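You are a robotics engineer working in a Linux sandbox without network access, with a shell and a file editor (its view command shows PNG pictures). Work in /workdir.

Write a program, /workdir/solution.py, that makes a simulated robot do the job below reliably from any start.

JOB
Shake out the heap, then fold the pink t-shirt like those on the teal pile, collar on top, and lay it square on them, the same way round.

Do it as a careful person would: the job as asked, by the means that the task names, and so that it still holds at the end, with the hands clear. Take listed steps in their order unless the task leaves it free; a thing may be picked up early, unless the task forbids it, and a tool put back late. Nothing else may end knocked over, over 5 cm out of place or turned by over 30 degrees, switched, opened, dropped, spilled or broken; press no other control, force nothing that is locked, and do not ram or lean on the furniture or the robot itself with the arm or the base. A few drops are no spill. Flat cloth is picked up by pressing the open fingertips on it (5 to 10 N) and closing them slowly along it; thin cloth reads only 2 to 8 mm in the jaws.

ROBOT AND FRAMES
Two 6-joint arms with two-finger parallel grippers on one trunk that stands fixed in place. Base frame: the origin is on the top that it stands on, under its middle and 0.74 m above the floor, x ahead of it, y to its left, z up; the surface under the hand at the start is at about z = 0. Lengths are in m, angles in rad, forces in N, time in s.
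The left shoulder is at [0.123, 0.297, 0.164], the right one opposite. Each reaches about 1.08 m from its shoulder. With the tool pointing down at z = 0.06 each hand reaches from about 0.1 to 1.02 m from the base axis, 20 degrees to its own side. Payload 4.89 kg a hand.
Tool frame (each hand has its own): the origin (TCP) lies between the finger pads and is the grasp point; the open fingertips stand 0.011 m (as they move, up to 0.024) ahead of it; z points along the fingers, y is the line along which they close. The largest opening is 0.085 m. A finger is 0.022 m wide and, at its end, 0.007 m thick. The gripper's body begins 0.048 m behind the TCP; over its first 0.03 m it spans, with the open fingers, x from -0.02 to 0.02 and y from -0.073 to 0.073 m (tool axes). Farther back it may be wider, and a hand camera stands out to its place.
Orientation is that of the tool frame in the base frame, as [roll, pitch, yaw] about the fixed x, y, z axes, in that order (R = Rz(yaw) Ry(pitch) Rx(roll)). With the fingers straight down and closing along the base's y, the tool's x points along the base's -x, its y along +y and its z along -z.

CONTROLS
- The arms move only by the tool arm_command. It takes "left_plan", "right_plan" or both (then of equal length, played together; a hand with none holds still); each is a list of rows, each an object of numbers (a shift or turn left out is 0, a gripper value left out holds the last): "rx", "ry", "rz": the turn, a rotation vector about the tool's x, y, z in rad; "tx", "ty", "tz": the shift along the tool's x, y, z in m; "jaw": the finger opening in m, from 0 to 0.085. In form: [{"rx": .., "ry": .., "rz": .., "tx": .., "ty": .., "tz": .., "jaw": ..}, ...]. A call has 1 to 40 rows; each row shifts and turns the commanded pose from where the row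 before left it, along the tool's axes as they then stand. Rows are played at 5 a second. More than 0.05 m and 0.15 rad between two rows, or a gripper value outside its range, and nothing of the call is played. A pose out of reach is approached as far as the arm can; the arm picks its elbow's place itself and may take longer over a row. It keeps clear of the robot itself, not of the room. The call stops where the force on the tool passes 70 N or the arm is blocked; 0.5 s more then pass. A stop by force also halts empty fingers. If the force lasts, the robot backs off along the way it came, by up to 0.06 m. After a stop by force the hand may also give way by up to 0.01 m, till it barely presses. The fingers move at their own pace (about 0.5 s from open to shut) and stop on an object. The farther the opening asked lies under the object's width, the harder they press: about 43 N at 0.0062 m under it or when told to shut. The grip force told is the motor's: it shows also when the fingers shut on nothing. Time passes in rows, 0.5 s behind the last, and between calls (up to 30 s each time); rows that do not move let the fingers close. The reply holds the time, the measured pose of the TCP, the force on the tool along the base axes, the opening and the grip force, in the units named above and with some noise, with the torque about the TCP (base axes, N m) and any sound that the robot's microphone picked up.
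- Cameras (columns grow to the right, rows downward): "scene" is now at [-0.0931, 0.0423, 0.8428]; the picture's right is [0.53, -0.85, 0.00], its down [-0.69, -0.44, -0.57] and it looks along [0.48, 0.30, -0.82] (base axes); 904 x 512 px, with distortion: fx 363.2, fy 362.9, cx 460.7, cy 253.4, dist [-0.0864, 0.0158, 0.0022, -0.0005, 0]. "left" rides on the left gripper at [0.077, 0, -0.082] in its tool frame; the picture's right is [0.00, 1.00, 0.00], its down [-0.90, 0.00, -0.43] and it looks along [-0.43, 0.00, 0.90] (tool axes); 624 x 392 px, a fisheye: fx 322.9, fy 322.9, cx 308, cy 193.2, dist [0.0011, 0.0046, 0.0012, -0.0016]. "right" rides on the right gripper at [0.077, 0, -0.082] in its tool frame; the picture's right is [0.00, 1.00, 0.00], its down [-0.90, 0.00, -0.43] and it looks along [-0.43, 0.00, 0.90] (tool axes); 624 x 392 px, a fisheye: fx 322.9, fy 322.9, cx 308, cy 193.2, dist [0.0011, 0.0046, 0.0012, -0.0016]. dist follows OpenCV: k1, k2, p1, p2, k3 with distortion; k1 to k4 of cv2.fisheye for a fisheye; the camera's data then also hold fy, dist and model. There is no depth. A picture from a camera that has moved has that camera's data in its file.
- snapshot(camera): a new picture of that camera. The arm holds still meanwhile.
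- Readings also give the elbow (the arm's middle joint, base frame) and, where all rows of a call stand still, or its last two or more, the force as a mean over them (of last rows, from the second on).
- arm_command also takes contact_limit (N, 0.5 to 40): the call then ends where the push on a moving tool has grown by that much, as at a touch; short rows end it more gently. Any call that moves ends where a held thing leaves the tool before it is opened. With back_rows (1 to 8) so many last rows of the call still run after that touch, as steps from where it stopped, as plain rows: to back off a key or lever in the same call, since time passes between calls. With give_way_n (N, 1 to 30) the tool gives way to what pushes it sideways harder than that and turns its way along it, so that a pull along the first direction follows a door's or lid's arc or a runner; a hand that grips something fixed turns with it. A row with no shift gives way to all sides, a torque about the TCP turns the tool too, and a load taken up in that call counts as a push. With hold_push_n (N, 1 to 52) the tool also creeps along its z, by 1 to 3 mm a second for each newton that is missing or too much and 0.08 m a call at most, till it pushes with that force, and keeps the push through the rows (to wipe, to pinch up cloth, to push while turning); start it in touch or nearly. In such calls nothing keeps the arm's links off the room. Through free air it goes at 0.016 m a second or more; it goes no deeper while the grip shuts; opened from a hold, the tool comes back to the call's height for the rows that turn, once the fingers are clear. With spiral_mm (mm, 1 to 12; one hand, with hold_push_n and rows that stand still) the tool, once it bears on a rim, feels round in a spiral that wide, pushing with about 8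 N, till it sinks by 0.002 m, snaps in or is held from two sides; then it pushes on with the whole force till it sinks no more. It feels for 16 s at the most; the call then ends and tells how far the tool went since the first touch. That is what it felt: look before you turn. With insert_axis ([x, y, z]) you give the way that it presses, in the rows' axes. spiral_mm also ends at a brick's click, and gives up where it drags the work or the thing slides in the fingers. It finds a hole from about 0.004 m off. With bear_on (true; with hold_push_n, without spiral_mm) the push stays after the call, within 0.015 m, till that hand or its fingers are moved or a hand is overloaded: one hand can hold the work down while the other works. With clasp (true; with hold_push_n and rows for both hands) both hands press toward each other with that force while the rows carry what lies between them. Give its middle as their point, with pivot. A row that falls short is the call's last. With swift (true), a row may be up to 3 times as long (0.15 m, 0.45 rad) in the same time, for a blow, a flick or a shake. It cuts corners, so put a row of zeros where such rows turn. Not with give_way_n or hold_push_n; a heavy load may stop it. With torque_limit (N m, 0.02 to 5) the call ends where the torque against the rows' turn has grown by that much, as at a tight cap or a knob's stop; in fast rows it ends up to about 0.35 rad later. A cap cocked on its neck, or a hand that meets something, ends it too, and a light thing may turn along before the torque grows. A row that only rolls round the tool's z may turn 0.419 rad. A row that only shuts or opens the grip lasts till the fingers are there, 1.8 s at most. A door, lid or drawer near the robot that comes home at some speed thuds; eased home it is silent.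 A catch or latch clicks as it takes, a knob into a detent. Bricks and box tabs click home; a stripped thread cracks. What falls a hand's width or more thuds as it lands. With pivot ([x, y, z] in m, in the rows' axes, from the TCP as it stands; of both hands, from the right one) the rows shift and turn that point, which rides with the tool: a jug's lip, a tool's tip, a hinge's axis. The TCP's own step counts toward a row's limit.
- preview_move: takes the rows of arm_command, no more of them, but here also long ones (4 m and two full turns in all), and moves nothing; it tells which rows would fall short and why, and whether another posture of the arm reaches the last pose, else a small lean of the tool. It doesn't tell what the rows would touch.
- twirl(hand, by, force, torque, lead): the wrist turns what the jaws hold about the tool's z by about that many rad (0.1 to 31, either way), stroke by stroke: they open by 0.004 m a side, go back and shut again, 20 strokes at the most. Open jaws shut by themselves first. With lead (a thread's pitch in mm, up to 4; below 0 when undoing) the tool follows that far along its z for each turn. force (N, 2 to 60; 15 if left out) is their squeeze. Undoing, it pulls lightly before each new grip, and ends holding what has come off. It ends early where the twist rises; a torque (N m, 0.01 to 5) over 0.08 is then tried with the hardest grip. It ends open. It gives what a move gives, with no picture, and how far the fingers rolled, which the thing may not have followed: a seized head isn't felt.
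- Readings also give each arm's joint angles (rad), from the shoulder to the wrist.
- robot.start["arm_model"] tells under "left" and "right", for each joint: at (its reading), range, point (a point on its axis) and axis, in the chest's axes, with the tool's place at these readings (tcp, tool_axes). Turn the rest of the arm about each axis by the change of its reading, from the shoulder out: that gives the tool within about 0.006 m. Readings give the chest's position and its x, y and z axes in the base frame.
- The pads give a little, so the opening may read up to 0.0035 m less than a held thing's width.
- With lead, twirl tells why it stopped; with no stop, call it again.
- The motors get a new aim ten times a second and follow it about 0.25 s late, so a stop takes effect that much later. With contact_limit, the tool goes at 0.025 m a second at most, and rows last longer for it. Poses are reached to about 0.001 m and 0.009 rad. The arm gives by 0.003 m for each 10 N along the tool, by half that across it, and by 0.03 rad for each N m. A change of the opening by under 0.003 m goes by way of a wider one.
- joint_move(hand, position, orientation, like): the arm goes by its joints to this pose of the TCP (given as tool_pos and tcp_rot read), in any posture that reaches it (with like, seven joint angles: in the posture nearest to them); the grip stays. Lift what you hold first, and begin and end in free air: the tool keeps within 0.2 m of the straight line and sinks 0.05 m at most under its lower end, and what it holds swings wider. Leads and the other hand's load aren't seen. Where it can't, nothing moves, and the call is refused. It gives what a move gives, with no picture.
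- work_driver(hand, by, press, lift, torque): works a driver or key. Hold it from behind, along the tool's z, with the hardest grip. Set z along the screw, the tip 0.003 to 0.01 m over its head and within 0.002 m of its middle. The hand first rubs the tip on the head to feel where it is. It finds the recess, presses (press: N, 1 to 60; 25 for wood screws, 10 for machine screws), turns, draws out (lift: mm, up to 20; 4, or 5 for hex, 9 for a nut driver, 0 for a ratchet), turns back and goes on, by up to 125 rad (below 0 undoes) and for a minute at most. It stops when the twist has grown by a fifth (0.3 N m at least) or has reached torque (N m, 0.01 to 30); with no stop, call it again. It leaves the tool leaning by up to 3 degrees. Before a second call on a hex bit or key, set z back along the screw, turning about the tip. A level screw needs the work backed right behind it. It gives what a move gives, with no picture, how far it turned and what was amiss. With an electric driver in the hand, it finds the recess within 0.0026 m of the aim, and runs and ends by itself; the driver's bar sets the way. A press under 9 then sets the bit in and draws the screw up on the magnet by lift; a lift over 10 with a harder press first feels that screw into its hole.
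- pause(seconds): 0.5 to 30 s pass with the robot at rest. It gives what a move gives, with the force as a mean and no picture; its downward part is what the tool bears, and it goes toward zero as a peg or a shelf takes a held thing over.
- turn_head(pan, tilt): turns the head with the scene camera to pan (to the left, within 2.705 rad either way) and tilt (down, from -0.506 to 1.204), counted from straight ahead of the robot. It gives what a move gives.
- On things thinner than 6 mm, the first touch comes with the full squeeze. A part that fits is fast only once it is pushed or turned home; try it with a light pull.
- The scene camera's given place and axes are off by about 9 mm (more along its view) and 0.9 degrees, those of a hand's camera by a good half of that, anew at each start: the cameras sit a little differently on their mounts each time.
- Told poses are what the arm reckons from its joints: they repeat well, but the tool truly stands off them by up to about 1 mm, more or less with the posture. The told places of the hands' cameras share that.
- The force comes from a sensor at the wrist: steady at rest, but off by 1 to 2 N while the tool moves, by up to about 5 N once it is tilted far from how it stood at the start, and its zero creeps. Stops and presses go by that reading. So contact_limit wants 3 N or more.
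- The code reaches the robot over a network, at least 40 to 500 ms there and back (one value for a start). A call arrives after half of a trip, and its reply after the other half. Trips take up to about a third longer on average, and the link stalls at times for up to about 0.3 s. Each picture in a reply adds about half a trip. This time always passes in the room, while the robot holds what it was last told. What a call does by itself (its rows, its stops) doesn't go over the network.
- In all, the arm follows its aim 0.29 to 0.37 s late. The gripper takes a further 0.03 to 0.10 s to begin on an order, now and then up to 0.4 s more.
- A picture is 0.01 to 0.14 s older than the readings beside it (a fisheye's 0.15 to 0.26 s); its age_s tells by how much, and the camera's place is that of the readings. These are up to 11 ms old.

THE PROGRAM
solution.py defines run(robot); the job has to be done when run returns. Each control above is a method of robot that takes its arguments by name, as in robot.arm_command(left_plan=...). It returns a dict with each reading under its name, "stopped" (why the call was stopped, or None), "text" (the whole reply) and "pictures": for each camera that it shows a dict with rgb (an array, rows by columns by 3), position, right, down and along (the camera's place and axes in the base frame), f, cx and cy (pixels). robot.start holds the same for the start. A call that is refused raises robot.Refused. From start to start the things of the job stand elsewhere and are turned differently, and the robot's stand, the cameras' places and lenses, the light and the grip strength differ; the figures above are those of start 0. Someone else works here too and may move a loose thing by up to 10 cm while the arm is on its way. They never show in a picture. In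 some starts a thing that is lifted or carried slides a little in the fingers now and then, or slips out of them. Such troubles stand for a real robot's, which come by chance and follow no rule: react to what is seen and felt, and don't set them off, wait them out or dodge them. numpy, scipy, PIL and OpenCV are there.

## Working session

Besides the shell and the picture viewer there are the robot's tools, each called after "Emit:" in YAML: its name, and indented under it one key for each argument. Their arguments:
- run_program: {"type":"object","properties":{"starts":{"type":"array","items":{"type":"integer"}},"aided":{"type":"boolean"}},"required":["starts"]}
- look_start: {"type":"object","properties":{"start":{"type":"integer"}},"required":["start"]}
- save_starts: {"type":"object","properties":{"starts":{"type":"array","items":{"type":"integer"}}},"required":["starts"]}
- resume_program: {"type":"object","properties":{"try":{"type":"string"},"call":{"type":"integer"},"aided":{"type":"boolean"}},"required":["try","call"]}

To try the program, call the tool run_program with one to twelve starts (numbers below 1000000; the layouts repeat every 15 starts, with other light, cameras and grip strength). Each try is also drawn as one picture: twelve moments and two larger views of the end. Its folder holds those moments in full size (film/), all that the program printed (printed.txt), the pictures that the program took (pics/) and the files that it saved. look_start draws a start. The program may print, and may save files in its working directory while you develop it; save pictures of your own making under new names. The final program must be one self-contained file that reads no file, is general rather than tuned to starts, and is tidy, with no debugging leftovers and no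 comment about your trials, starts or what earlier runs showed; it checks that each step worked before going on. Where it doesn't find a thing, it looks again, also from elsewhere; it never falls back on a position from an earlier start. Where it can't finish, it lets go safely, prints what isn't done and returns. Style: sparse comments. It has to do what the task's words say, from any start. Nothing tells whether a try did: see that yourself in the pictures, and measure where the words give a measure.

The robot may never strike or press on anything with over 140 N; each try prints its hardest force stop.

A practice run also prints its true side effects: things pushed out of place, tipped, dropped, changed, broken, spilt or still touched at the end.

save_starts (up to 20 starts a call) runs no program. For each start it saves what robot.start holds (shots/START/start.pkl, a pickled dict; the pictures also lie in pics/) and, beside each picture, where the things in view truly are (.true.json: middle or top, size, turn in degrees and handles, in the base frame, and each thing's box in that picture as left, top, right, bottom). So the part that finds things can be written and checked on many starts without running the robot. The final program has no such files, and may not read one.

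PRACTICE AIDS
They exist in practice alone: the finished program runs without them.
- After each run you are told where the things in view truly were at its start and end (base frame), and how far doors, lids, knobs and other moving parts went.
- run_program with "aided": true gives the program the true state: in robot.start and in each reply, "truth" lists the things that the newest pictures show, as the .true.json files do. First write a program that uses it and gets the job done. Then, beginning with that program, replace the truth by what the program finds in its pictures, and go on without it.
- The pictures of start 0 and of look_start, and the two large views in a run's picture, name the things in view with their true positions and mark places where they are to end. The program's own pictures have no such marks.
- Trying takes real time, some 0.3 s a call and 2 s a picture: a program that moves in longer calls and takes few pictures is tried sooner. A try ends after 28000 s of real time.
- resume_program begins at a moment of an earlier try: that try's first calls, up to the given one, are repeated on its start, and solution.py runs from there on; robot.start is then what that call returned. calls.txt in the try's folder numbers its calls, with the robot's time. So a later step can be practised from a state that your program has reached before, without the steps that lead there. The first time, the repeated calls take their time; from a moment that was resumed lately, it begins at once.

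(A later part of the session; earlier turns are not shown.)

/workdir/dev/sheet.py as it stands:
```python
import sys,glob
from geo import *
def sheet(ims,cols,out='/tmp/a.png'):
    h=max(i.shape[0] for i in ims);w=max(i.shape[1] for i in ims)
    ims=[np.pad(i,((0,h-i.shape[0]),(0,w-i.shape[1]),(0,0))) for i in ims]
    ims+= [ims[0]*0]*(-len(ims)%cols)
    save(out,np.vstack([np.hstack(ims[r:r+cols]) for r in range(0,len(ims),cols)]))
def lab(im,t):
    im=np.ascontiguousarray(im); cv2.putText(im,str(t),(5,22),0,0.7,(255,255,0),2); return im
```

```bash
cd /workdir/dev; cat src/p6_job.py src/z_dev.py
```

```text
# ---------------------------------------------------------------- the job

BOTH = np.array([True, True])
FLIPS = np.pi * np.array([(0, 0), (0, 1), (1, 0), (1, 1)])
TOUCH, HOVER = 0.012, 0.13
HEM_SPAN = 2 * HALF_WIDTH - 0.04


def line_of(points):
    """The heading from the left hand's point to the right hand's, counted so that the arms don't cross on the way."""
    return wrap(heading(points[1, :2] - points[0, :2]) + np.pi / 2) - np.pi / 2


def moved(aim, shift=(0, 0), z=None):
    aim = aim.copy()
    aim[:, :2] += shift
    aim[:, 2] = aim[:, 2] if z is None else z
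    return aim


def firmness(used, firm):
    return np.where(np.array(used)[:, None], firm, FREE)


class Job:
    def __init__(self, robot):
        self.hands = Hands(robot)
        self.table = self.planner = self.pile = self.spots = self.spot = None
        self.shirt_at = None
        self.laid = None
        self.folded, self.heading = [], None
        self.failures = 0

    # -- looking

    def panorama(self, pans=(2.0, 1.0, 0.0, -1.0, -2.0)):
        pictures = []
        for pan in pans:
            self.hands.call("turn_head", pan=pan, tilt=1.1)
            pictures.append(self.hands.picture("scene"))
        return pictures

    def survey(self):
        pictures = self.panorama()
        self.table = Table([View(p, self.hands.balls(), (0, 0), 1.2, 0.008, 0) for p in pictures])
        self.planner = Planner(self.hands.arms, self.table)
        self.shirt_at = self.glimpse(pictures + [self.hands.robot.start["pictures"][side] for side in SIDES], View.pink)
        self.find_pile(self.glimpse(pictures, View.teal))

    def glimpse(self, pictures, colour):
        """Roughly where the largest patch of a colour lies on the table."""
        views = [View(p, self.hands.balls(), (0.1, 0), 1.0, 0.008, 0.03) for p in pictures]
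        on_table = self.table.past(views[0].xy).max(-1) < (0.05 if colour is View.pink else -0.04)
        patches = [Patch.find(view, colour(view) & on_table, 0.002) for view in views]
        return max((p for p in patches if p), key=lambda p: p.area).centre if any(patches) else None

    def search_points(self):
        points = place(self.table.pose, box(*(self.table.extent + [0.2, -0.2]), 3))
        return sorted(points, key=lambda p: np.linalg.norm(p - [0.4, 0]))

    def resting(self):
        """Places for an idle hand: where it is, or drawn in toward its base."""
        now = self.hands.state
        now[:, 2], now[:, 4:] = np.maximum(now[:, 2], 0.25), 0
        swings = np.array([-0.5, 0.3, 1.0, 1.6])[:, None] * [1, -1]
        return [now] + [self.hands.unwound(np.c_[self.hands.bases + 0.34 * toward(s), [0.4, 0.4], s, np.zeros((2, 2))])
                        for s in swings]

    def look(self, target, radius, height, z, turn=0.0):
        """A view of a place from straight above, by whichever hand gets there more easily."""
        rests, options = self.resting(), []
        for i, base in enumerate(self.hands.bases):
            used, out = np.arange(2) == i, heading(target - base)
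            firm, sight = firmness(used, np.array([4, 4, 4, 0.3, 1.5, 1.5])), (*target, *(radius * ~used))
            for yaw, slant in [(out + turn + k * np.pi / 3, 0) for k in range(-2, 3)] + [(out, 0.35)]:
                eye = np.array([0, 0, 0, yaw, slant - 0.25, 0])
                axes = tool_pose(eye)[1]
                eye[:3] = np.r_[target - height * np.tan(slant) * toward(yaw), height] + axes @ [-0.077, 0, 0.082 + TIP]
                for rest in rests:
                    aim = self.hands.unwound(np.where(used[:, None], eye, rest))
                    extra = 0.004 * ((aim - rests[0]) ** 2 @ [10, 10, 10, 1, 0, 0]).sum() + 0.3 * slant
                    options.append((extra, i, knot(aim, firm, floor=0.2, sight=sight)))
        costs = self.planner.judge([[k] for _, _, k in options]) + [extra for extra, _, _ in options]

        def routes():
            for _, i, k in (options[n] for n in np.argsort(costs)[:16]):
                yield i, Route(self.hands.state).to(k.aim, k.firm, way=FREE, floor=HOVER, sight=k.sight)

        i, route = self.choose(routes(), "look from above", wanted=1)
        self.hands.move(route.states[1:], jaws=np.where(np.arange(2) == i, 0.085, None), step=0.045)
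        return View(self.hands.picture(SIDES[i]), self.hands.balls(), target, radius + 0.14, z=z)

    def find(self, name, guess, colour, radius, height, z, **areas):
        """The whole outline of a thing; where it isn't seen whole, looks again, also from elsewhere."""
        targets, best, tries = [] if guess is None else [guess], None, 0
        others = iter(self.search_points())
        while tries < 3:
            target = targets.pop() if targets else next(others, None)
            if target is None:
                break
            try:
                view = self.look(target, radius, height, z, 0.5 * tries)
            except Trouble:
                continue
            patch = Patch.find(view, colour(view) & (self.table.past(view.xy).max(-1) < (0.08 if colour is View.pink else 0)), **areas)
            if patch:
                if patch.cut < 0.06 and np.linalg.norm(patch.centre - target) < 0.5 * radius:
                    return patch
                best, tries = min(best or patch, patch, key=lambda p: p.cut), tries + 1
                targets.append(patch.centre)
        if not best:
            raise Trouble(f"the {name} wasn't found")
        return best

    def find_pile(self, guess):
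        self.pile = pile_pose(self.find("pile", guess, View.teal, 0.16, 0.5, PILE_TOP, least=0.015, most=0.08))[0]

    def find_shirt(self):
        cloth = self.find("shirt", self.shirt_at, View.pink, 0.26, 0.6, 0.006)
        self.shirt_at = cloth.centre
        return cloth

    def still_there(self, cloth, used):
        """From just above it: whether the cloth lies as it was seen."""
        for side, state in itertools.compress(zip(SIDES, self.hands.state), used):
            view = View(self.hands.picture(side), self.hands.balls(), state, 0.1, 0.003)
            outside = cloth.outside(view.xy)
            wood = view.seen & (abs(view.hue - 36) < 14) & (view.saturation > 0.2) & (view.value > 0.2)
            if (wood & (outside < -0.022)).sum() + (view.pink() & (outside > 0.05)).sum() > 0.06 * view.seen.sum():
                return False
        return True

    # -- room to work

    def off_pile(self, points):
        return (abs(local(self.pile, points) + [0.108, 0]) - [0.115, 0.095]).max(-1)

    def crowding(self, points):
        """How far the worst of these points on the table intrudes on an edge, the pile or the robot."""
        feet = np.vstack([self.hands.bases, [0, 0]])
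        robot = 0.13 - np.linalg.norm(points[..., None, :] - feet, axis=-1).min(-1)
        return np.maximum(np.max([self.table.past(points).max(-1) + 0.025, 0.025 - self.off_pile(points), robot], 0), 0).max(-1)

    def roomy(self, shape, each):
        """For every heading, the few best poses for a shape on the table, each with a cost."""
        centres = place(self.table.pose, box(*self.table.extent, 40))
        awkward = ((np.linalg.norm(centres[:, None] - self.hands.bases, axis=-1) - 0.5) ** 2).sum(1)
        for turn in self.table.pose[2] + np.arange(0, 2 * np.pi, np.pi / 8):
            points = place(np.array([0, 0, turn]), shape)
            origins = centres - points.mean(0)
            costs = (15 * self.crowding(origins[:, None] + points)) ** 2
            order = costs + awkward + 0.3 * (centres[:, 0] < 0.15)
            for _ in range(each):
                k = order.argmin()
                order[np.linalg.norm(centres - centres[k], axis=1) < 0.06] = np.inf
                yield costs[k], np.r_[origins[k], turn]

    def grip(self, points, z, closing, flips=None):
        """Both hands upright at two points, closing along a heading, their cameras on the given or easier side."""
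        aim = np.c_[points, z + np.zeros(2), closing + np.pi / 2 + np.zeros(2), np.zeros((2, 2))]
        aim[:, 3] += np.pi * (np.cos(aim[:, 3] - heading(points - self.hands.bases)) < 0) if flips is None else flips
        return self.hands.unwound(aim)

    def side_points(self, pose, side):
        return place(pose, [(-0.05, side * FOLD_LINE), (0.055 - LENGTH, side * (FOLD_LINE - 0.012))])

    def folding_costs(self, poses):
        sides = [[knot(self.grip(self.side_points(pose, side)[::order], TOUCH, pose[2] + np.pi / 2), CREASE)]
                 for pose in poses for side in (1, -1) for order in (1, -1)]
        left = 0.07 if np.cos(self.pile[2]) > 0 else -0.07
        halves = []
        for pose in poses:
            points = place(pose, [(-HALF_LINE, left), (-HALF_LINE, -left)])
            aim = self.grip(points, TOUCH, pose[2])
            aim[:, 3] = heading(points[::-1] - points)
            halves.append([knot(aim, CREASE), knot(moved(aim, 0.2 * toward(pose[2]), 0.28), TRACK)])
        return self.planner.judge(sides).reshape(-1, 2, 2).min(2).sum(1) + self.planner.judge(halves)

    def find_spots(self):
        """Poses in which the spread shirt has room and can be folded."""
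        spots = sorted(self.roomy(np.vstack([SHIRT, box((-LENGTH, -0.03), (-0.15, 0.15))]), 3), key=lambda s: s[0])[:30]
        costs = self.folding_costs([pose for _, pose in spots]) + [cost for cost, _ in spots]
        self.spots = [(costs[k], spots[k][1]) for k in np.argsort(costs) if costs[k] < costs.min() + 1.0]

    # -- routes

    def choose(self, routes, purpose, wanted=2):
        """The cheapest of the first few routes that can be planned, with what came along with it."""
        for retries in (0, 3):
            found, failed = [], []
            for note, route in routes:
                good = self.planner.plan(route, retries).cost < np.inf and self.hands.within_reach(route.states)
                (found if good else failed).append((note, route))
                if len(found) == wanted:
                    break
            if found:
                return min(found, key=lambda f: f[1].cost)
            routes = sorted(failed, key=lambda f: f[1].strain)[:4]
        raise NoWay(f"the arms have no way to {purpose}")

    def follow(self, route, start, end, used=(False, False), **options):
        """Plays the part of a route between two marks and checks that the used hands still hold the cloth."""
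        touched = self.hands.move(route.states[route.marks[start] + 1:route.marks[end] + 1], **options)
        if not self.hands.holding[np.array(used)].all():
            raise Trouble("the cloth slipped out of the fingers")
        return touched

    def onward(self, route, used, aim, firm, way=None, **limits):
        """Extends a route for the used hands; an idle one stays out of the way."""
        route.to(np.where(used[:, None], aim, route.end), firmness(used, firm), firmness(used, firm if way is None else way),
                 floor=np.where(used, 0, 0.2), **limits)

    def approach(self, aim, used, firm):
        rest = self.resting()[0]
        hover = np.where(used[:, None], moved(aim, z=np.maximum(aim[:, 2] + 0.08, HOVER)), rest)
        route = Route(self.hands.state).to(hover, firmness(used, NEAR), FREE, "hover", floor=HOVER - 0.005)
        self.onward(route, used, moved(aim, z=aim[:, 2] + 0.03), firm, NEAR)
        self.onward(route, used, aim, firm, mark="pinch")
        return route

    def take(self, route, used, cloth, opening):
        self.follow(route, "start", "hover", jaws=np.where(used, opening, 0.03), step=0.045)
        if not self.still_there(cloth, used):
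            raise Moved("the shirt was moved")
        self.follow(route, "hover", "pinch", step=0.03)
        self.hands.pinch(used, opening, 7)
        empty = used & ~self.hands.holding
        if empty.any():
            self.hands.open(empty, opening + 0.015)
            self.hands.pinch(empty, opening + 0.015, 10)
        if (used & ~self.hands.holding).any():
            raise Trouble("the fingers caught no cloth")

    def swing(self, route, used, points, z, hang, mark=None):
        """Carries what hangs from the hands to new points, turning the hands along with the line between them."""
        first = route.end
        if not used.all():
            aim = moved(first, points - first[:, :2], z)
            aim[:, 3] += wrap(heading(points - self.hands.bases) - heading(first[:, :2] - self.hands.bases))
            return self.onward(route, used, aim, TRACK, CARRY, hang=hang * used, mark=mark)
        turn, spans = line_of(points) - line_of(first), [np.linalg.norm(p[0, :2] - p[1, :2]) for p in (first, points)]
        count = int(abs(turn) / 0.35) + 1
        for share in np.arange(1, count + 1) / count:
            span = np.interp(share, (0, 1), spans)
            aim = first.copy()
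            aim[:, :2] = (first[:, :2] + share * (points - first[:, :2])).mean(0) + np.outer((-span / 2, span / 2), toward(line_of(first) + share * turn))
            aim[:, 2] += min(2 * share, 1) * (z - first[:, 2])
            aim[:, 3] += share * turn
            aim[:, 4:] *= 1 - share
            gained = np.linalg.norm(route.end[0, :2] - route.end[1, :2]) - span
            route.to(aim, TRACK if share == 1 else CARRY, CARRY, mark, span=span + max(gained, 0) * (share < 1), hang=hang)

    # -- spreading

    def lay_points(self, lay, span):
        """Where the hands end up; a lay is (x, y, heading of the drag, side that the left hand is on)."""
        return place(lay, [(0, lay[3] * span / 2), (0, -lay[3] * span / 2)])

    def rank_lays(self, lays, used, span, depth, swap=False):
        """Lays (cost, lay), with the cost of the arms' poses at their start and end added."""
        groups = []
        for _, lay in lays:
            points = self.lay_points(lay, span)
            aim = np.where(used[:, None], self.grip(points, 0.02, lay[2] + np.pi / 2), self.resting()[0])
            top = np.where(used[:, None], moved(aim, -depth * toward(lay[2]), depth + 0.04), aim)
            groups.append([knot(aim, firmness(used, NEAR)), knot(top, firmness(used, TRACK), hang=depth * used)])
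            if swap:
                groups[-1].append(knot(self.grip(points[::-1], TOUCH, lay[2] + np.pi / 2), CORNER))
        costs = self.planner.judge(groups) + [cost for cost, _ in lays]
        return [(costs[k], lays[k][1]) for k in np.argsort(costs)]

    def free_lays(self, used, span, depth, swap=False):
        shape = box((-depth, 0.02), (-span / 2 - 0.04, span / 2 + 0.04))
        lays = [(cost / 3, np.r_[pose, side]) for cost, pose in self.roomy(shape, 2) for side in (1, -1)[:used.sum()]]
        return self.rank_lays(sorted(lays, key=lambda l: l[0])[:48], used, span, depth, swap)

    def lay_down(self, route, used, lay, span, depth):
        """Extends a route from the top of a lay: the cloth trails onto the table behind the hands."""
        top, ahead = route.end, toward(lay[2])
        self.onward(route, used, moved(top, (depth - 0.05) * ahead, 0.06), TRACK)
        self.onward(route, used, moved(top, depth * ahead, 0.018), NEAR, mark="down")
< truncated lines 282-395 >
...ead(self, cloth, pose, misfit):
        """One step toward a flat shirt: by the hem where that shows, else by the cloth's far corners."""
        corners, shares = cloth.corners()
        if misfit < 1.6:
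            ends = place(pose, [(-LENGTH, HALF_WIDTH + 0.02), (-LENGTH, -HALF_WIDTH - 0.02)])
            return self.lift_hem(cloth, pose, [cloth.outline[np.linalg.norm(cloth.outline - end, axis=1).argmin()] for end in ends])
        trailing = np.zeros(len(corners)) if self.laid is None else -local(self.laid, corners)[:, 0]
        for off, pose, ends in hem_poses(cloth):
            if off < (0.018 if self.laid is not None and np.cos(pose[2] - self.laid[2]) > 0.6 else 0.011):
                return self.lift_hem(cloth, pose, ends)
        pairs = sorted(itertools.combinations(range(len(corners)), 2), reverse=True,
                       key=lambda p: np.linalg.norm(corners[p[0]] - corners[p[1]]) + trailing[list(p)].max() - 0.2 * shares[list(p)].sum())
        depth = 0.018 + 0.008 * (self.failures % 3)
        lays = self.free_lays(BOTH, 0.42, 0.38)
        for pair in pairs[:2]:
            try:
                return self.lift_two(cloth, np.array([cloth.inset(corners[k], depth) for k in pair]), 0.42, 0.38, lambda order: lays)
            except NoWay:
                pass
        for k in np.argsort(shares - trailing)[:3]:
            try:
                return self.lift_one(cloth, cloth.inset(corners[k], depth))
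            except NoWay:
                pass
        raise Trouble("the shirt is out of reach")

    # -- folding

    def creasing(self, points, closing):
        """The ways to pinch a fold line at two points, easiest first."""
        aims = [self.grip(points[::order], TOUCH, closing, flips) for order in (1, -1) for flips in FLIPS]
        costs = self.planner.judge([[knot(aim, CREASE)] for aim in aims])
        costs += [0.004 * ((aim[:, 3] - heading(aim[:, :2] - self.hands.bases)) ** 2).sum() for aim in aims]
        return [aims[k] for k in np.argsort(costs) if costs[k] < 1.5]

    def set_down(self, route, aim, out, z):
        """Extends a route: brings a held fold down to aim, then strokes it flat outward."""
        route.to(moved(aim, -0.06 * out, z + 0.04), TRACK).to(moved(aim, z=z), NEAR * [1, 1, 1, 2, 1, 3], mark="down")
        route.to(moved(aim, 0.03 * out, z + 0.004), NEAR).to(moved(aim, 0.04 * out, z + HOVER), LOOSE, mark="away")

    def let_go(self, route):
        self.hands.open(BOTH, 0.022)
        self.follow(route, "down", "away", step=0.02)

    def fold_side(self, cloth, pose, side):
        """Lifts the fold line till the side hangs free, then lowers it outward so that the side goes under."""
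        out = side * toward(pose[2] + np.pi / 2)

        def routes():
            for aim in self.creasing(self.side_points(pose, side), heading(out)):
                route = self.approach(aim, BOTH, CREASE).to(moved(aim, -0.01 * out, 0.05), NEAR)
                route.to(moved(aim, -0.15 * out, 0.165), TRACK, mark="top")
                self.set_down(route, moved(aim, -0.012 * out), out, 0.02)
                yield None, route

        route = self.choose(routes(), "fold a side")[1]
        self.take(route, BOTH, cloth, 0.045)
        self.folded, self.heading = self.folded + [side], pose[2]
        self.follow(route, "pinch", "down", BOTH, step=0.03)
        self.let_go(route)

    def stack(self, cloth, pose):
        """Lifts the strip by its middle, so that it hangs doubled, and trails it onto the pile."""
        (left,), (right,) = cloth.edges(pose, -HALF_LINE)
        across = np.array([left - 0.018, right + 0.018])
        points, ahead = place(pose, np.c_[[-HALF_LINE] * 2, across]), toward(pose[2])
        span, back = across[0] - across[1], -toward(self.pile[2])

        def routes():
            for aim in self.creasing(points, pose[2]):
                side = np.sign(local(pose, aim[0, :2])[1] - across.mean())
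                ends = place(self.pile, [(-0.194, side * span / 2), (-0.194, -side * span / 2)])
                route = self.approach(aim, BOTH, CREASE).to(moved(aim, 0.01 * ahead, 0.05), NEAR)
                route.to(moved(aim, 0.17 * ahead, 0.22), TRACK).to(moved(aim, 0.17 * ahead, 0.30), CARRY, span=span)
                self.swing(route, BOTH, ends - 0.25 * back, 0.29, 0.22, "top")
                end = moved(route.end, 0.25 * back)
                route.to(moved(end, -0.19 * back, 0.235), TRACK, hang=0.17)
                self.set_down(route, end, back, PILE_TOP + 0.028)
                yield None, route

        route = self.choose(routes(), "carry the shirt to the pile", wanted=4)[1]
        self.take(route, BOTH, cloth, 0.05)
        self.folded, self.laid = [], None
        self.follow(route, "pinch", "top", BOTH, step=0.03)
        self.follow(route, "top", "down", BOTH, step=0.025)
        self.shirt_at = place(self.pile, [-0.11, 0])
        self.let_go(route)

    def neat(self):
        cloth = self.find("shirt", self.shirt_at, View.pink, 0.16, 0.5, PILE_TOP + 0.015)
        return True

    # -- all together

    def recover(self):
        """Lowers what the hands still hold, lets go and lifts them clear."""
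        used = self.hands.holding
        if (self.hands.state[used, 2] > 0.2).any():
            span = np.linalg.norm(np.diff(self.hands.state[:, :2], axis=0)) * used.all()
            try:
                return self.put_down(used, self.free_lays(used, span, 0.4), span, 0.4)
            except Trouble:
                pass
        self.hands.open(BOTH, 0.03)
        now = self.hands.state
        route = self.planner.plan(Route(now).to(moved(now, z=np.maximum(now[:, 2], HOVER + 0.03)), LOOSE))
        self.hands.move(route.states[1:])

    def step(self):
        """Looks at the shirt and does what is next; returns True once it lies neatly on the pile."""
        cloth = self.find_shirt()
        if self.folded:
            pose, misfit = shirt_pose(cloth, self.folded, self.heading + np.array([-0.5, 0, 0.5]))
        if not self.folded or misfit > 1.5:
            self.folded, self.laid = [], None
            pose, misfit = shirt_pose(cloth)
        if len(self.folded) == 2:
            self.stack(cloth, pose)
            return self.neat()
        if self.folded:
            self.fold_side(cloth, pose, -self.folded[0])
        elif misfit < 1 and shows_print(cloth, pose) and self.folding_costs([pose])[0] < self.spots[0][0] + 1.5:
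            self.fold_side(cloth, pose, 1)
        else:
            self.spread(cloth, pose, misfit)
        return False

    def work(self):
        self.survey()
        self.find_spots()
        for _ in range(STEPS):
            try:
                if self.step():
                    return
            except Trouble as trouble:
                print("Trying again:", trouble)
                self.failures += 1
                self.recover()
        raise Trouble("the shirt doesn't lie neatly folded on the pile")


def run(robot):
    try:
        Job(robot).work()
        print("The shirt lies folded on the pile.")
    except Trouble as trouble:
        print("Not done:", trouble)


# ================================================================ development hooks
import time as _time, traceback as _tb, pickle as _pk, functools as _ft
_LOG = open("log.txt", "w", buffering=1)
_S = {"n": 0, "depth": 0, "calls": 0, "job": None}
np.set_printoptions(precision=3, suppress=True, linewidth=200)


def _short(v):
    if isinstance(v, np.ndarray):
        return str(np.round(v * 1.0, 3).tolist()) if v.size <= 12 else f"arr{v.shape}"
    if isinstance(v, (float, np.floating)):
        return f"{v:.4f}"
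    if isinstance(v, (tuple, list)):
        return "(" + ", ".join(_short(x) for x in v[:4]) + (", ...%d" % len(v) if len(v) > 4 else "") + ")"
    if isinstance(v, Patch):
        return f"Patch(area {v.area:.4f} at {np.round(v.centre, 3).tolist()} cut {v.cut:.3f})"
    if isinstance(v, Route):
        return f"Route({len(v.knots)} cost {v.cost:.3f} strain {v.strain:.4f})"
    if isinstance(v, (View, Job, Hands, Planner)) or callable(v) or hasattr(v, "__next__"):
        return "_"
        return "{" + ", ".join(f"{k}: {_short(x)}" for k, x in v.items()) + "}"
    return str(v)


def _log(*a):
    job = _S["job"]
    clock = job.hands.reading.get("clock", 0) if job else 0
    print(f"[{_S['calls']:3d} {clock:6.1f}] " + "  " * _S["depth"] + " ".join(_short(x) for x in a), file=_LOG)


def _trace(owner, name, enter=True):
    f = owner[name] if isinstance(owner, dict) else getattr(owner, name)

    @_ft.wraps(f)
    def g(*a, **k):
        if enter:
            _log(">", name, *[x for x in a if not isinstance(x, (Job, Hands))], *k.items())
        _S["depth"] += 1
        t = _time.process_time()
        try:
            r = f(*a, **k)
        except Trouble as e:
            _S["depth"] -= 1
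            _log("!", name, repr(e))
            raise
        _S["depth"] -= 1
        if r is not None or not enter:
            _log("<", name, r, f"cpu {_time.process_time() - t:.1f}")
        return r
    if isinstance(owner, dict):
        owner[name] = g
    else:
        setattr(owner, name, g)


def _px(view, p):
    n = view.xy.shape[0]
    c = (np.asarray(p)[..., :2] - view.origin) / view.step
    return np.int32(np.round(np.stack([n - 1 - c[..., 1], n - 1 - c[..., 0]], -1)))


def _draw(poly=None, points=None, colour=(255, 255, 0), text=None):
    if "view" not in _S:
        return
    view, im = _S["view"], _S["im"]
    if poly is not None:
        cv2.polylines(im, [_px(view, poly)], True, colour, 1, cv2.LINE_AA)
    for p in ([] if points is None else _px(view, points).reshape(-1, 2)):
        cv2.circle(im, tuple(map(int, p)), 4, colour, 2)
    if text:
        _S["line"] += 1
        cv2.putText(im, text, (4, 16 * _S["line"]), 0, 0.5, (255, 255, 255), 1, cv2.LINE_AA)
    cv2.imwrite(f"v{_S['n']:02d}.png", im[..., ::-1])


def _hook(owner, name):
    def deco(h):
        f = owner[name] if isinstance(owner, dict) else getattr(owner, name)
        g = _ft.wraps(f)(lambda *a, **k: h(f, *a, **k))
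        if isinstance(owner, dict):
            owner[name] = g
        else:
            setattr(owner, name, g)
    return deco


@_hook(Job, "find")
def _(f, self, name, *a, **k):
    patch = f(self, name, *a, **k)
    _S["n"] += 1
    _S["view"], _S["line"] = patch.view, 0
    _S["im"] = np.ascontiguousarray(np.clip(patch.view.rgb, 0, 255).astype(np.uint8)[::-1, ::-1])
    _S["im"][~patch.view.seen[::-1, ::-1]] //= 2
    _draw(text=f"{_S['n']} {name} call {_S['calls']}")
    _log("picture", _S["n"], patch)
    return patch


@_hook(Job, "look")
def _(f, self, *a, **k):
    view = f(self, *a, **k)
    _pk.dump((_S["camera"], self.hands.balls(), a, k), open(f"look{_S['calls']:03d}.pkl", "wb"))
    return view


@_hook(Hands, "picture")
def _(f, self, camera):
    _S["camera"] = f(self, camera)
    return _S["camera"]


@_hook(Job, "take")
def _(f, self, route, used, *a, **k):
    _draw(points=route.states[route.marks["pinch"]][used], colour=(0, 255, 0))
    return f(self, route, used, *a, **k)


@_hook(globals(), "shirt_pose")
def _(f, cloth, folded=(), *a, **k):
    r = f(cloth, folded, *a, **k)
    if r[1] < 3:
        _draw(place(r[0], SHIRT))
    _draw(text=f"misfit {r[1]:.2f} folded {list(folded)}")
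    return r


@_hook(globals(), "pile_pose")
def _(f, *a, **k):
    r = f(*a, **k)
    _draw(place(r[0], FOLDED))
    return r


@_hook(Hands, "call")
def _(f, self, control, **k):
    _S["calls"] += 1
    r = f(self, control, **k)
    if control == "arm_command":
        opts = {n: v for n, v in k.items() if not n.endswith("_plan")}
        _log("cmd", len(k.get("left_plan") or k.get("right_plan")), opts, "stop", r["stopped"], "gap", self.openings * 1000,
             "F", np.round(r["left_force"]), np.round(r["right_force"]), "at", np.round(self.state, 2))
    return r


@_hook(Hands, "within_reach")
def _(f, self, states):
    _S["calls"] += 1
    r = f(self, states)
    if not r:
        left, right = self.rows(states[np.unique(np.linspace(1, len(states) - 1, 40).round().astype(int))])
        _S["calls"] += 1
        left[0]["jaw"] = right[0]["jaw"] = 0.03
        _log("preview says short", self.robot.preview_move(left_plan=left, right_plan=right)["text"][:500].replace("\n", " "))
        _pk.dump(states, open(f"short{_S['calls']:03d}.pkl", "wb"))
    return r


@_hook(Planner, "plan")
def _(f, self, route, *a):
    r = f(self, route, *a)
    if r.cost == np.inf:
        _S["failed"] = _S.get("failed", 0) + 1
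    return r


@_hook(Job, "choose")
def _(f, self, routes, purpose, *a, **k):
    _S["failed"], t = 0, _time.process_time()
    try:
        r = f(self, routes, purpose, *a, **k)
        _log("chose", purpose, r, "failed", _S["failed"], f"cpu {_time.process_time() - t:.1f}")
        return r
    except NoWay:
        _log("no way", purpose, "failed", _S["failed"], f"cpu {_time.process_time() - t:.1f}")
        raise


@_hook(Job, "__init__")
def _(f, self, robot):
    f(self, robot)
    _S["job"] = self


@_hook(Job, "step")
def _(f, self):
    _pk.dump({k: v for k, v in self.__dict__.items() if k not in ("hands", "planner", "table")} | {"table": self.table.__dict__},
             open(f"job{_S['calls']:03d}.pkl", "wb"))
    return f(self)


for _name in "survey find_spots step lift_one lift_two lift_hem spread stretch shake put_down fold_side stack neat recover take".split():
    if hasattr(Job, _name):
        _trace(Job, _name)
for _name in "still_there glimpse folding_costs".split():
    if hasattr(Job, _name):
        _trace(Job, _name, False)
for _name in "shirt_pose pile_pose shows_print hem_poses".split():
    if _name in globals():
        _trace(globals(), _name, False)
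_run = run


def run(robot):
    try:
        _run(robot)
    except Exception:
        _tb.print_exc(file=_LOG)
        print(_tb.format_exc()[-600:])


def _restore(robot, table):
    """table: list of (run, call); picks the one whose clock matches this resume."""
    import re, glob
    def clock(run, call):
        return float(open(f"/workdir/runs/{run}/calls.txt").read().splitlines()[call - 1].split()[1])
    k = int(np.argmin([abs(clock(*e[:2]) - robot.start["clock"]) for e in table]))
    run, call = table[k][:2]
    first = _pk.load(open(f"/workdir/shots/{int(run.split('start')[1]) % 15}/start.pkl", "rb"))
    for key in ("arm_model", "chest position"):
        if key not in robot.start:
            robot.start[key] = first[key]
    job = Job(robot)
    path = [f for f in sorted(glob.glob(f"/workdir/runs/{run}/job*.pkl")) if int(f[-7:-4]) <= call][-1]
    d = _pk.load(open(path, "rb"))
    job.table = Table.__new__(Table)
    job.table.__dict__ = d.pop("table")
    job.__dict__.update(d)
    job.planner = Planner(job.hands.arms, job.table)
    _S["calls"] = call
    _log("restored", run, call, path)
    return job, k
```

```bash
cd /workdir/dev; sed -n 278,400p src/p6_job.py
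```

```text
        """Extends a route from the top of a lay: the cloth trails onto the table behind the hands."""
        top, ahead = route.end, toward(lay[2])
        self.onward(route, used, moved(top, (depth - 0.05) * ahead, 0.06), TRACK)
        self.onward(route, used, moved(top, depth * ahead, 0.018), NEAR, mark="down")
        self.onward(route, used, moved(top, (depth + 0.015) * ahead, HOVER + 0.02), LOOSE, mark="away")

    def lifting(self, aim, used, cloth, lay, span, depth):
        """A whole route: pinch, lift, carry to the start of a lay, stretch there and lay down."""
        route = self.approach(aim, used, CORNER)
        inward = unit(cloth.centre - aim[used, :2].mean(0))
        self.onward(route, used, moved(aim, 0.01 * inward, aim[:, 2] + 0.05), NEAR)
        self.onward(route, used, moved(aim, 0.07 * inward, 0.25), CARRY, mark="lifted",
                    span=np.linalg.norm(aim[0, :2] - aim[1, :2]) * used.all())
        self.to_top(route, used, lay, min(span, np.linalg.norm(aim[0, :2] - aim[1, :2])) * used.all(), depth)
        if used.all():
            self.to_top(route, used, lay, span, depth, "stretched")
        self.lay_down(route, used, lay, span, depth)
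        return route

    def to_top(self, route, used, lay, span, depth, mark="top"):
        self.swing(route, used, self.lay_points(lay, span) - depth * toward(lay[2]), depth + 0.04, depth, mark)

    def stretch(self, longest):
        """Draws the hands apart till the cloth between them is taut, and eases off a little."""
        now = self.hands.state
        line = now[1, :2] - now[0, :2]
        spread = np.outer((-0.5, 0.5), unit(line))
        route = Route(now).to(moved(now, spread * max(longest - np.linalg.norm(line), 0.01)), LOOSE * [9, 9, 9, 3, 3, 3], mark="wide")
        self.planner.plan(route)
        if route.cost < np.inf and self.follow(route, "start", "wide", BOTH, contact_limit=3.0, step=0.01):
            self.hands.move([moved(self.hands.state, -0.014 * spread)])
        now = self.hands.state
        return np.linalg.norm(now[1, :2] - now[0, :2])

    def shake(self, used, ahead):
        now = self.hands.state
        for size in (1.0, 0.5):
            jolts = [(0.05, 0.03), (-0.05, -0.05)] * 2 + [(0, 0)]
            states = [np.where(used[:, None], moved(now, size * a * ahead, now[:, 2] + size * z), now) for a, z in jolts]
            knots = Knot(*map(np.array, zip(*[knot(state, FIXED) for state in states])))
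            if self.planner.strains(knots.aim, knots).max() < 0.02:
                left, right = self.hands.rows(np.repeat(states, 2, axis=0))
                self.hands.call("arm_command", left_plan=left, right_plan=right, swift=True)
                return

    def put_down(self, used, lays, span, depth):
        def routes():
            for _, lay in lays[:10]:
                route = Route(self.hands.state)
                self.to_top(route, used, lay, span, depth)
                self.lay_down(route, used, lay, span, depth)
                yield lay, route

        lay, route = self.choose(routes(), "lay the shirt down", wanted=1)
        self.follow(route, "start", "down", used)
        self.hands.open(used, 0.03)
        self.follow(route, "down", "away")
        self.laid, self.shirt_at = lay, place(lay, [-depth / 2, 0])

    def touch_height(self, points):
        return TOUCH + PILE_TOP * (self.off_pile(points) < 0.025)

    def near_lays(self, lays, points, span):
        """Lays in order of their cost with the turn from the line through these points added."""
        return sorted(((cost + 0.03 * (line_of(self.lay_points(lay, span)) - line_of(points)) ** 2, lay) for cost, lay in lays),
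                      key=lambda l: l[0])

    def lift_two(self, cloth, points, span, depth, lays_for, exact=False):
        """Takes the cloth by two points, shakes it out between the hands and lays it down."""
        picks = [(order, self.grip(points[::order], self.touch_height(points[::order]), heading(points[1] - points[0]), flips))
                 for order in (1, -1) for flips in FLIPS]
        costs = self.planner.judge([[knot(aim, CORNER)] for _, aim in picks])
        lays = {order: self.near_lays(lays_for(order), points[::order], span) for order in (1, -1)}
        options = sorted(((cost + more + 0.004 * (abs(aim[:, 3] - heading(aim[:, :2] - self.hands.bases)) ** 2).sum() + 0.05 * rank, order, aim, lay)
                          for cost, (order, aim) in zip(costs, picks) if cost < 0.6
                          for rank, (more, lay) in enumerate(lays[order][:4])), key=lambda o: o[0])
        (order, lay), route = self.choose((((order, lay), self.lifting(aim, BOTH, cloth, lay, span, depth))
                                           for _, order, aim, lay in options[:14]), "lift the shirt with both hands")
        self.take(route, BOTH, cloth, 0.035)
        self.follow(route, "pinch", "top", BOTH)
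        span = self.stretch(span + 0.04 if exact else 0.5)
        self.shake(BOTH, toward(lay[2]))
        others = lays[order] if exact else self.near_lays(self.free_lays(BOTH, span, depth), self.hands.state, span)
        self.put_down(BOTH, [(0, lay)] * exact + others, span, depth)

    def lift_one(self, cloth, point):
        """Takes the cloth by one point, shakes it out and lays it down lengthwise."""
        points, depth, options = np.array([point, point]), 0.48, []
        for used in np.eye(2, dtype=bool):
            aims = [np.where(used[:, None], self.grip(points, self.touch_height(points), heading(point - cloth.centre) + np.pi / 2, flips),
                             self.resting()[0]) for flips in FLIPS[::3]]
            costs = self.planner.judge([[knot(aim, firmness(used, CORNER))] for aim in aims])
            if costs.min() < 0.6:
                lays = self.free_lays(used, 0, depth)[:4]
                options += [(cost + more, used, aim, lay) for cost, aim in zip(costs, aims) for more, lay in lays]
        (used, lay), route = self.choose((((used, lay), self.lifting(aim, used, cloth, lay, 0, depth))
                                          for _, used, aim, lay in sorted(options, key=lambda o: o[0])), "lift the shirt")
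        self.take(route, used, cloth, 0.035)
        self.follow(route, "pinch", "top", used)
        self.shake(used, toward(lay[2]))
        self.put_down(used, [(0, lay)], 0, depth)

    def lift_hem(self, cloth, pose, corners):
        """Takes the shirt by its hem and lays it front up where it can be folded, or on the way there."""
        points = np.array([cloth.inset(corner, 0.02) for corner in corners])
        front = 1 if shows_print(cloth, pose) else -1

        def final(order):
            lays = [(cost, np.r_[place(spot, [0.015 - LENGTH, 0]), spot[2] + np.pi, -front * order]) for cost, spot in self.spots]
            return [l for l in self.rank_lays(lays, BOTH, HEM_SPAN, LENGTH) if l[0] < self.spots[0][0] + 2]

        try:
            self.lift_two(cloth, points, HEM_SPAN, LENGTH, final, exact=True)
        except NoWay:
            lays = self.free_lays(BOTH, HEM_SPAN, LENGTH, swap=True)
            self.lift_two(cloth, points, HEM_SPAN, LENGTH, lambda order: lays, exact=True)

    def spread(self, cloth, pose, misfit):
        """One step toward a flat shirt: by the hem where that shows, else by the cloth's far corners."""
        corners, shares = cloth.corners()
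        if misfit < 1.6:
            ends = place(pose, [(-LENGTH, HALF_WIDTH + 0.02), (-LENGTH, -HALF_WIDTH - 0.02)])
            return self.lift_hem(cloth, pose, [cloth.outline[np.linalg.norm(cloth.outline - end, axis=1).argmin()] for end in ends])
```

```bash
cd /workdir/dev; cat mock.py; cat mocks.sh; cat vs.py zoom.py why.py; ls /workdir/runs | tail -30
```

```text
import sys,os,glob,pickle,json,time
import numpy as np
S0=int(sys.argv[1]); d=f'/tmp/mock{S0}'; os.makedirs(d,exist_ok=True); os.system(f'rm -f {d}/*'); os.chdir(d)
sys.path.insert(0,'/workdir/dev')
for f in sorted(glob.glob('/workdir/dev/src/p[0-9]*.py'))+['/workdir/dev/src/z_dev.py']: exec(compile(open(f).read(),f,'exec'))
from geo import load
PILES={5:(-0.02,-0.19,0),8:(0.02,-0.19,0),1:(0.11,-0.225,-0.35),0:(0.11,-0.15,-0.2),10:(0.035,-0.175,-0.2),2:(0.055,-0.2,0),3:(0.16,-0.21,-0.1),4:(0.1,-0.21,0),
 7:(0.337,-0.007,np.radians(221-360)),11:(0.263,0.037,np.radians(195-360)),12:(0.274,0.032,np.radians(238-360)),14:(0.267,0.057,np.radians(211-360))}
rng=np.random.default_rng(int(sys.argv[2]) if len(sys.argv)>2 else 0)
class Mock:
    class Refused(Exception): pass
    def __init__(s):
        s.start=pickle.load(open(f'/workdir/shots/{S0}/start.pkl','rb'))
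        s.pose={a:(np.array(s.start[a+'_tool_pos']),Rotation.from_euler('xyz',s.start[a+'_tcp_rot']).as_matrix()) for a in SIDES}
        s.gap={a:0.085 for a in SIDES}; s.clock=0; s.pan=0
        p=np.array(PILES[S0]); s.pile=np.r_[place(p,[0.108,0]),p[2]]
        s.cloth=None; s.front=None; s.z=0.005
    def reply(s,**k):
        r={'stopped':None,'text':'','clock':s.clock,'pictures':{}}
        for a in SIDES:
            r[a+'_tool_pos']=s.pose[a][0]; r[a+'_tcp_rot']=Rotation.from_matrix(s.pose[a][1]).as_euler('xyz'); r[a+'_finger_gap']=s.gap[a]; r[a+'_force']=[0,0,0]
        return {**r,**k}
    def turn_head(s,pan,tilt): s.pan=pan; return s.reply()
    def preview_move(s,**k): return {'text':'every row is in reach'}
    def snapshot(s,camera):
        if camera=='scene':
            return s.reply(pictures={'scene':load(f'/workdir/runs/013_start{S0}/pics/{int(round(s.pan))*2+6:03d}_scene.png')})
        if s.cloth is None:
            s.cloth=place(np.r_[_S['job'].shirt_at,rng.uniform(0,6.3)],[(0.15,0.02),(0.06,0.08),(-0.03,0.1),(-0.14,0.03),(-0.14,-0.02),(-0.02,-0.1),(0.07,-0.07),(0.15,-0.02)])
        p,R=s.pose[camera]
        c=dict(position=p+R@[0.077,0,-0.082],right=R@[0,1,0],down=R@unit(np.array([-0.9,0,-0.43])),along=R@unit(np.array([-0.43,0,0.9])),f=322.9,fy=322.9,cx=308,cy=193,dist=[0,0,0,0],model='fisheye')
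        im=np.zeros((392,624,3),np.uint8)+np.uint8([190,150,95])
        def fill(poly,z,col):
            q=along_line(np.vstack([poly,poly[:1]]),0.005); uv=project(c,np.c_[q,np.full(len(q),z)]); uv=uv[uv[:,0]>-1e4]
            if len(uv)>2: cv2.fillPoly(im,[np.int32(uv*16)],col,cv2.LINE_AA,4)
        fill(place(s.pile,FOLDED),PILE_TOP,(40,140,140))
        ring=toward(np.linspace(0.6,1.4,12)*np.pi); fill(place(s.pile,np.vstack([ring*0.055,ring[::-1]*0.05])),PILE_TOP,(20,100,100))
        fill(s.cloth,s.z,(220,90,150))
        if s.front is not None: fill(place(s.front,toward(np.linspace(0,6.3,9))*0.015+[-0.14,0]),s.z,(240,240,240))
        c['rgb']=im
        return s.reply(pictures={camera:c})
    def arm_command(s,left_plan=None,right_plan=None,swift=False,hold_push_n=None,contact_limit=None,**k):
        for a,plan in zip(SIDES,(left_plan,right_plan)):
            if not plan: continue
            assert len(plan)<=40
            p,R=s.pose[a]
            for r in plan:
                t=np.array([r.get(k,0) for k in('tx','ty','tz')]); w=np.array([r.get(k,0) for k in('rx','ry','rz')])
                assert np.linalg.norm(t)<=0.05*(1+2*swift) and np.linalg.norm(w)<=0.15*(1+2*swift),(t,w)
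                p,R=p+R@t,R@Rotation.from_rotvec(w).as_matrix()
                if 'jaw' in r: s.gap[a]=r['jaw'] or (0.004 if p[2]<0.1 else 0)
            if hold_push_n: p=p+R[:,2]*0.012
            s.pose[a]=p,R
        s.clock+=len(left_plan or right_plan)*0.2+0.7
        return s.reply()
    def pause(s,seconds): s.clock+=seconds; return s.reply()
robot=Mock()
FULL=SHIRT.copy()
@_hook(Job,'lift_hem')
def _(f,self,cloth,pose,corners):
    was=robot.front is not None
    robot.left_first=None
    f(self,cloth,pose,corners)
    lay=self.laid
    new=np.r_[place(lay,[0.015-LENGTH,0]),lay[2]+np.pi]
    left_has_left=local(pose,robot.grip[0])[1]>0
    left_now_left=-lay[3]>0
    front=was==(left_has_left==left_now_left)
    robot.cloth=place(new,FULL); robot.front=new if front else None; robot.pose_true=new
    _log('MOCK hem lay',new,'front',front)
@_hook(Job,'take')
def _(f,self,route,*a,**k):
    robot.grip=route.states[route.marks['pinch']][:,:2]
    f(self,route,*a,**k)
@_hook(Job,'put_down')
def _(f,self,*a,**k):
    f(self,*a,**k)
    lay=self.laid; pose=np.r_[place(lay,[0.06,0]),lay[2]]
    robot.cloth=place(pose,np.clip(FULL,[-1,-1],[-0.05,1])); robot.front=pose if rng.random()<0.5 else None
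@_hook(Job,'fold_side')
def _(f,self,cloth,pose,side,*a,**k):
    f(self,cloth,pose,side,*a,**k)
    q=local(robot.pose_true,robot.cloth); q[:,1]=side*np.minimum(side*q[:,1],0.089); robot.cloth=place(robot.pose_true,q)
@_hook(Job,'stack')
def _(f,self,*a,**k):
    f(self,*a,**k)
    robot.cloth=place(robot.pile,FOLDED); robot.front=robot.pile; robot.z=0.055
t=time.time(); run(robot); print(S0,'cpu',round(time.time()-t),'clock',round(robot.clock))
export OMP_NUM_THREADS=1 OPENBLAS_NUM_THREADS=1
echo $@ | tr ' ' '\n' | xargs -P2 -I{} sh -c 'python /workdir/dev/mock.py {} $SEED > /tmp/m{}.txt 2>&1'; for s in $@; do echo "== $s: $(sort /tmp/m$s.txt | uniq -c | cut -c5-150 | tail -5 | tr '\n' '|')"; done
import sys,glob,cv2,numpy as np
from sheet import sheet,lab
# usage: vs.py size cols run_start[:from-to] ...
size,cols=int(sys.argv[1]),int(sys.argv[2]); ims=[]
for a in sys.argv[3:]:
    name,_,r=a.partition(':'); fs=sorted(glob.glob(f'/workdir/runs/{name}/v*.png'))
    if r: fs=eval(f'fs[{r}]') if ':' in r else [fs[int(k)] for k in r.split(',') if -len(fs)<=int(k)<len(fs)]
    for f in fs:
        im=cv2.resize(cv2.imread(f)[...,::-1],(size,size),interpolation=cv2.INTER_AREA); cv2.putText(im,name.split('start')[1],(4,size-6),0,0.5,(255,255,0),1,cv2.LINE_AA); ims.append(im)
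    if not r: ims+=[ims[0]*0]*(-len(ims)%cols)
sheet(ims,cols)
from why import *
from sheet import sheet,lab
import re
def looks(run):
    """pictures by number -> pkl"""
    out={}
    for l in open(f'/workdir/runs/{run}/log.txt'):
        m=re.match(r'\[\s*(\d+) .*picture (\d+) Patch\(area \S+ at \[(\S+), (\S+)\]',l)
        if m:
            fs=[f for f in sorted(glob.glob(f'/workdir/runs/{run}/look*.pkl')) if int(f[-7:-4])<=int(m[1])]
            out[int(m[2])]=(fs[-1],np.array([float(m[3]),float(m[4])]))
    return out
def view_of(run,n,half=0.4,step=0.0015,z=None):
    L=looks(run); n=n if n>0 else max(L)+1+n; f,c=L[n]; cam,balls,a,k=pickle.load(open(f,'rb'))
    return View(cam,balls,c,half,step,z=a[3] if z is None else z)
def show(v): return np.ascontiguousarray(np.clip(v.rgb,0,255).astype(np.uint8)[::-1,::-1])
def px(view,p):
    n=view.xy.shape[0]; c=(np.asarray(p)-view.origin)/view.step
    return np.int32(np.round(np.stack([n-1-c[...,1],n-1-c[...,0]],-1)))
if __name__=='__main__':
    size,cols=int(sys.argv[1]),int(sys.argv[2]); ims=[]
    for a in sys.argv[3:]:
        run,ns=a.split(':')
        for n in ns.split(','):
            v=view_of(run,int(n)); P=Patch.find(v,v.pink())
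            half=0.16 if P is None or P.area<0.052 else 0.26
            v=view_of(run,int(n),half,2*half/size); im=show(v)
            if half<0.2:
                pl=[l for l in open(f'/workdir/runs/{run}/log.txt') if '< pile_pose' in l]
                if pl:
                    p=np.array(eval(re.search(r'\((\[.*?\])',pl[-1])[1])); cv2.polylines(im,[px(v,place(p,FOLDED))],True,(255,255,0),1,cv2.LINE_AA)
            ims.append(lab(im,run.split('start')[1]+':'+n))
    sheet(ims,cols)
import glob,pickle,sys
for f in sorted(glob.glob('/workdir/dev/src/p[0-9]*.py')): exec(compile(open(f).read(),f,'exec'))
np.set_printoptions(precision=3,suppress=True,linewidth=200)
NAMES=[]
for a in 'LR':
    for n,c in [('jmax',6),('jmin',6),('beyond',2),('ownroot',31-19),('ownfore',31-24),('post',31),('wall',26),('floor',24),('tipfloor',1),('cloth',5),('sight',28)]:
        NAMES+=[f'{a}.{n}{k}' for k in range(c)]
NAMES+=[f'armsL{k}' for k in range(31)]+[f'armsR{k}' for k in range(31)]+['span','level']
def why(planner,route,lim=0.004):
    knots=Knot(*map(np.array,zip(*route.knots))); s=abs(planner.strains(route.states,knots))
    assert s.shape[1]==len(NAMES),(s.shape,len(NAMES))
    inv={v:k for k,v in route.marks.items()}
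    jumps=max(abs(np.diff(arm.solve(route.states[:, i])[0], axis=0)).max() for i, arm in enumerate(planner.arms))
    return f'cost {route.cost:.2f} jump {jumps:.2f} '+' '.join(f'[{k}{inv.get(k) or ""}:{NAMES[s[k].argmax()]}={s[k].max():.3f}]' for k in range(len(s)) if s[k].max()>lim)+f' marks {route.marks}'
class R:
    class Refused(Exception): pass
    def __init__(s,n): s.start=pickle.load(open(f'/workdir/shots/{n%15}/start.pkl','rb'))
    def preview_move(s,**k): return {'text':'ok'}
def job_of(n,path):
    j=Job(R(n)); d=pickle.load(open(path,'rb')); t=Table.__new__(Table); t.__dict__=d.pop('table'); j.__dict__.update(d); j.table=t; j.planner=Planner(j.hands.arms,t); return j
013_start1
013_start10
013_start11
013_start12
013_start14
013_start2
013_start3
013_start4
013_start5
013_start7
013_start8
014_start0
014_start1
014_start11
014_start12
014_start5
014_start7
015_start11
015_start5
015_start7
016_start0
016_start1
016_start11
016_start12
016_start14
016_start5
016_start7
016_start8
017_start1
018_start8
```

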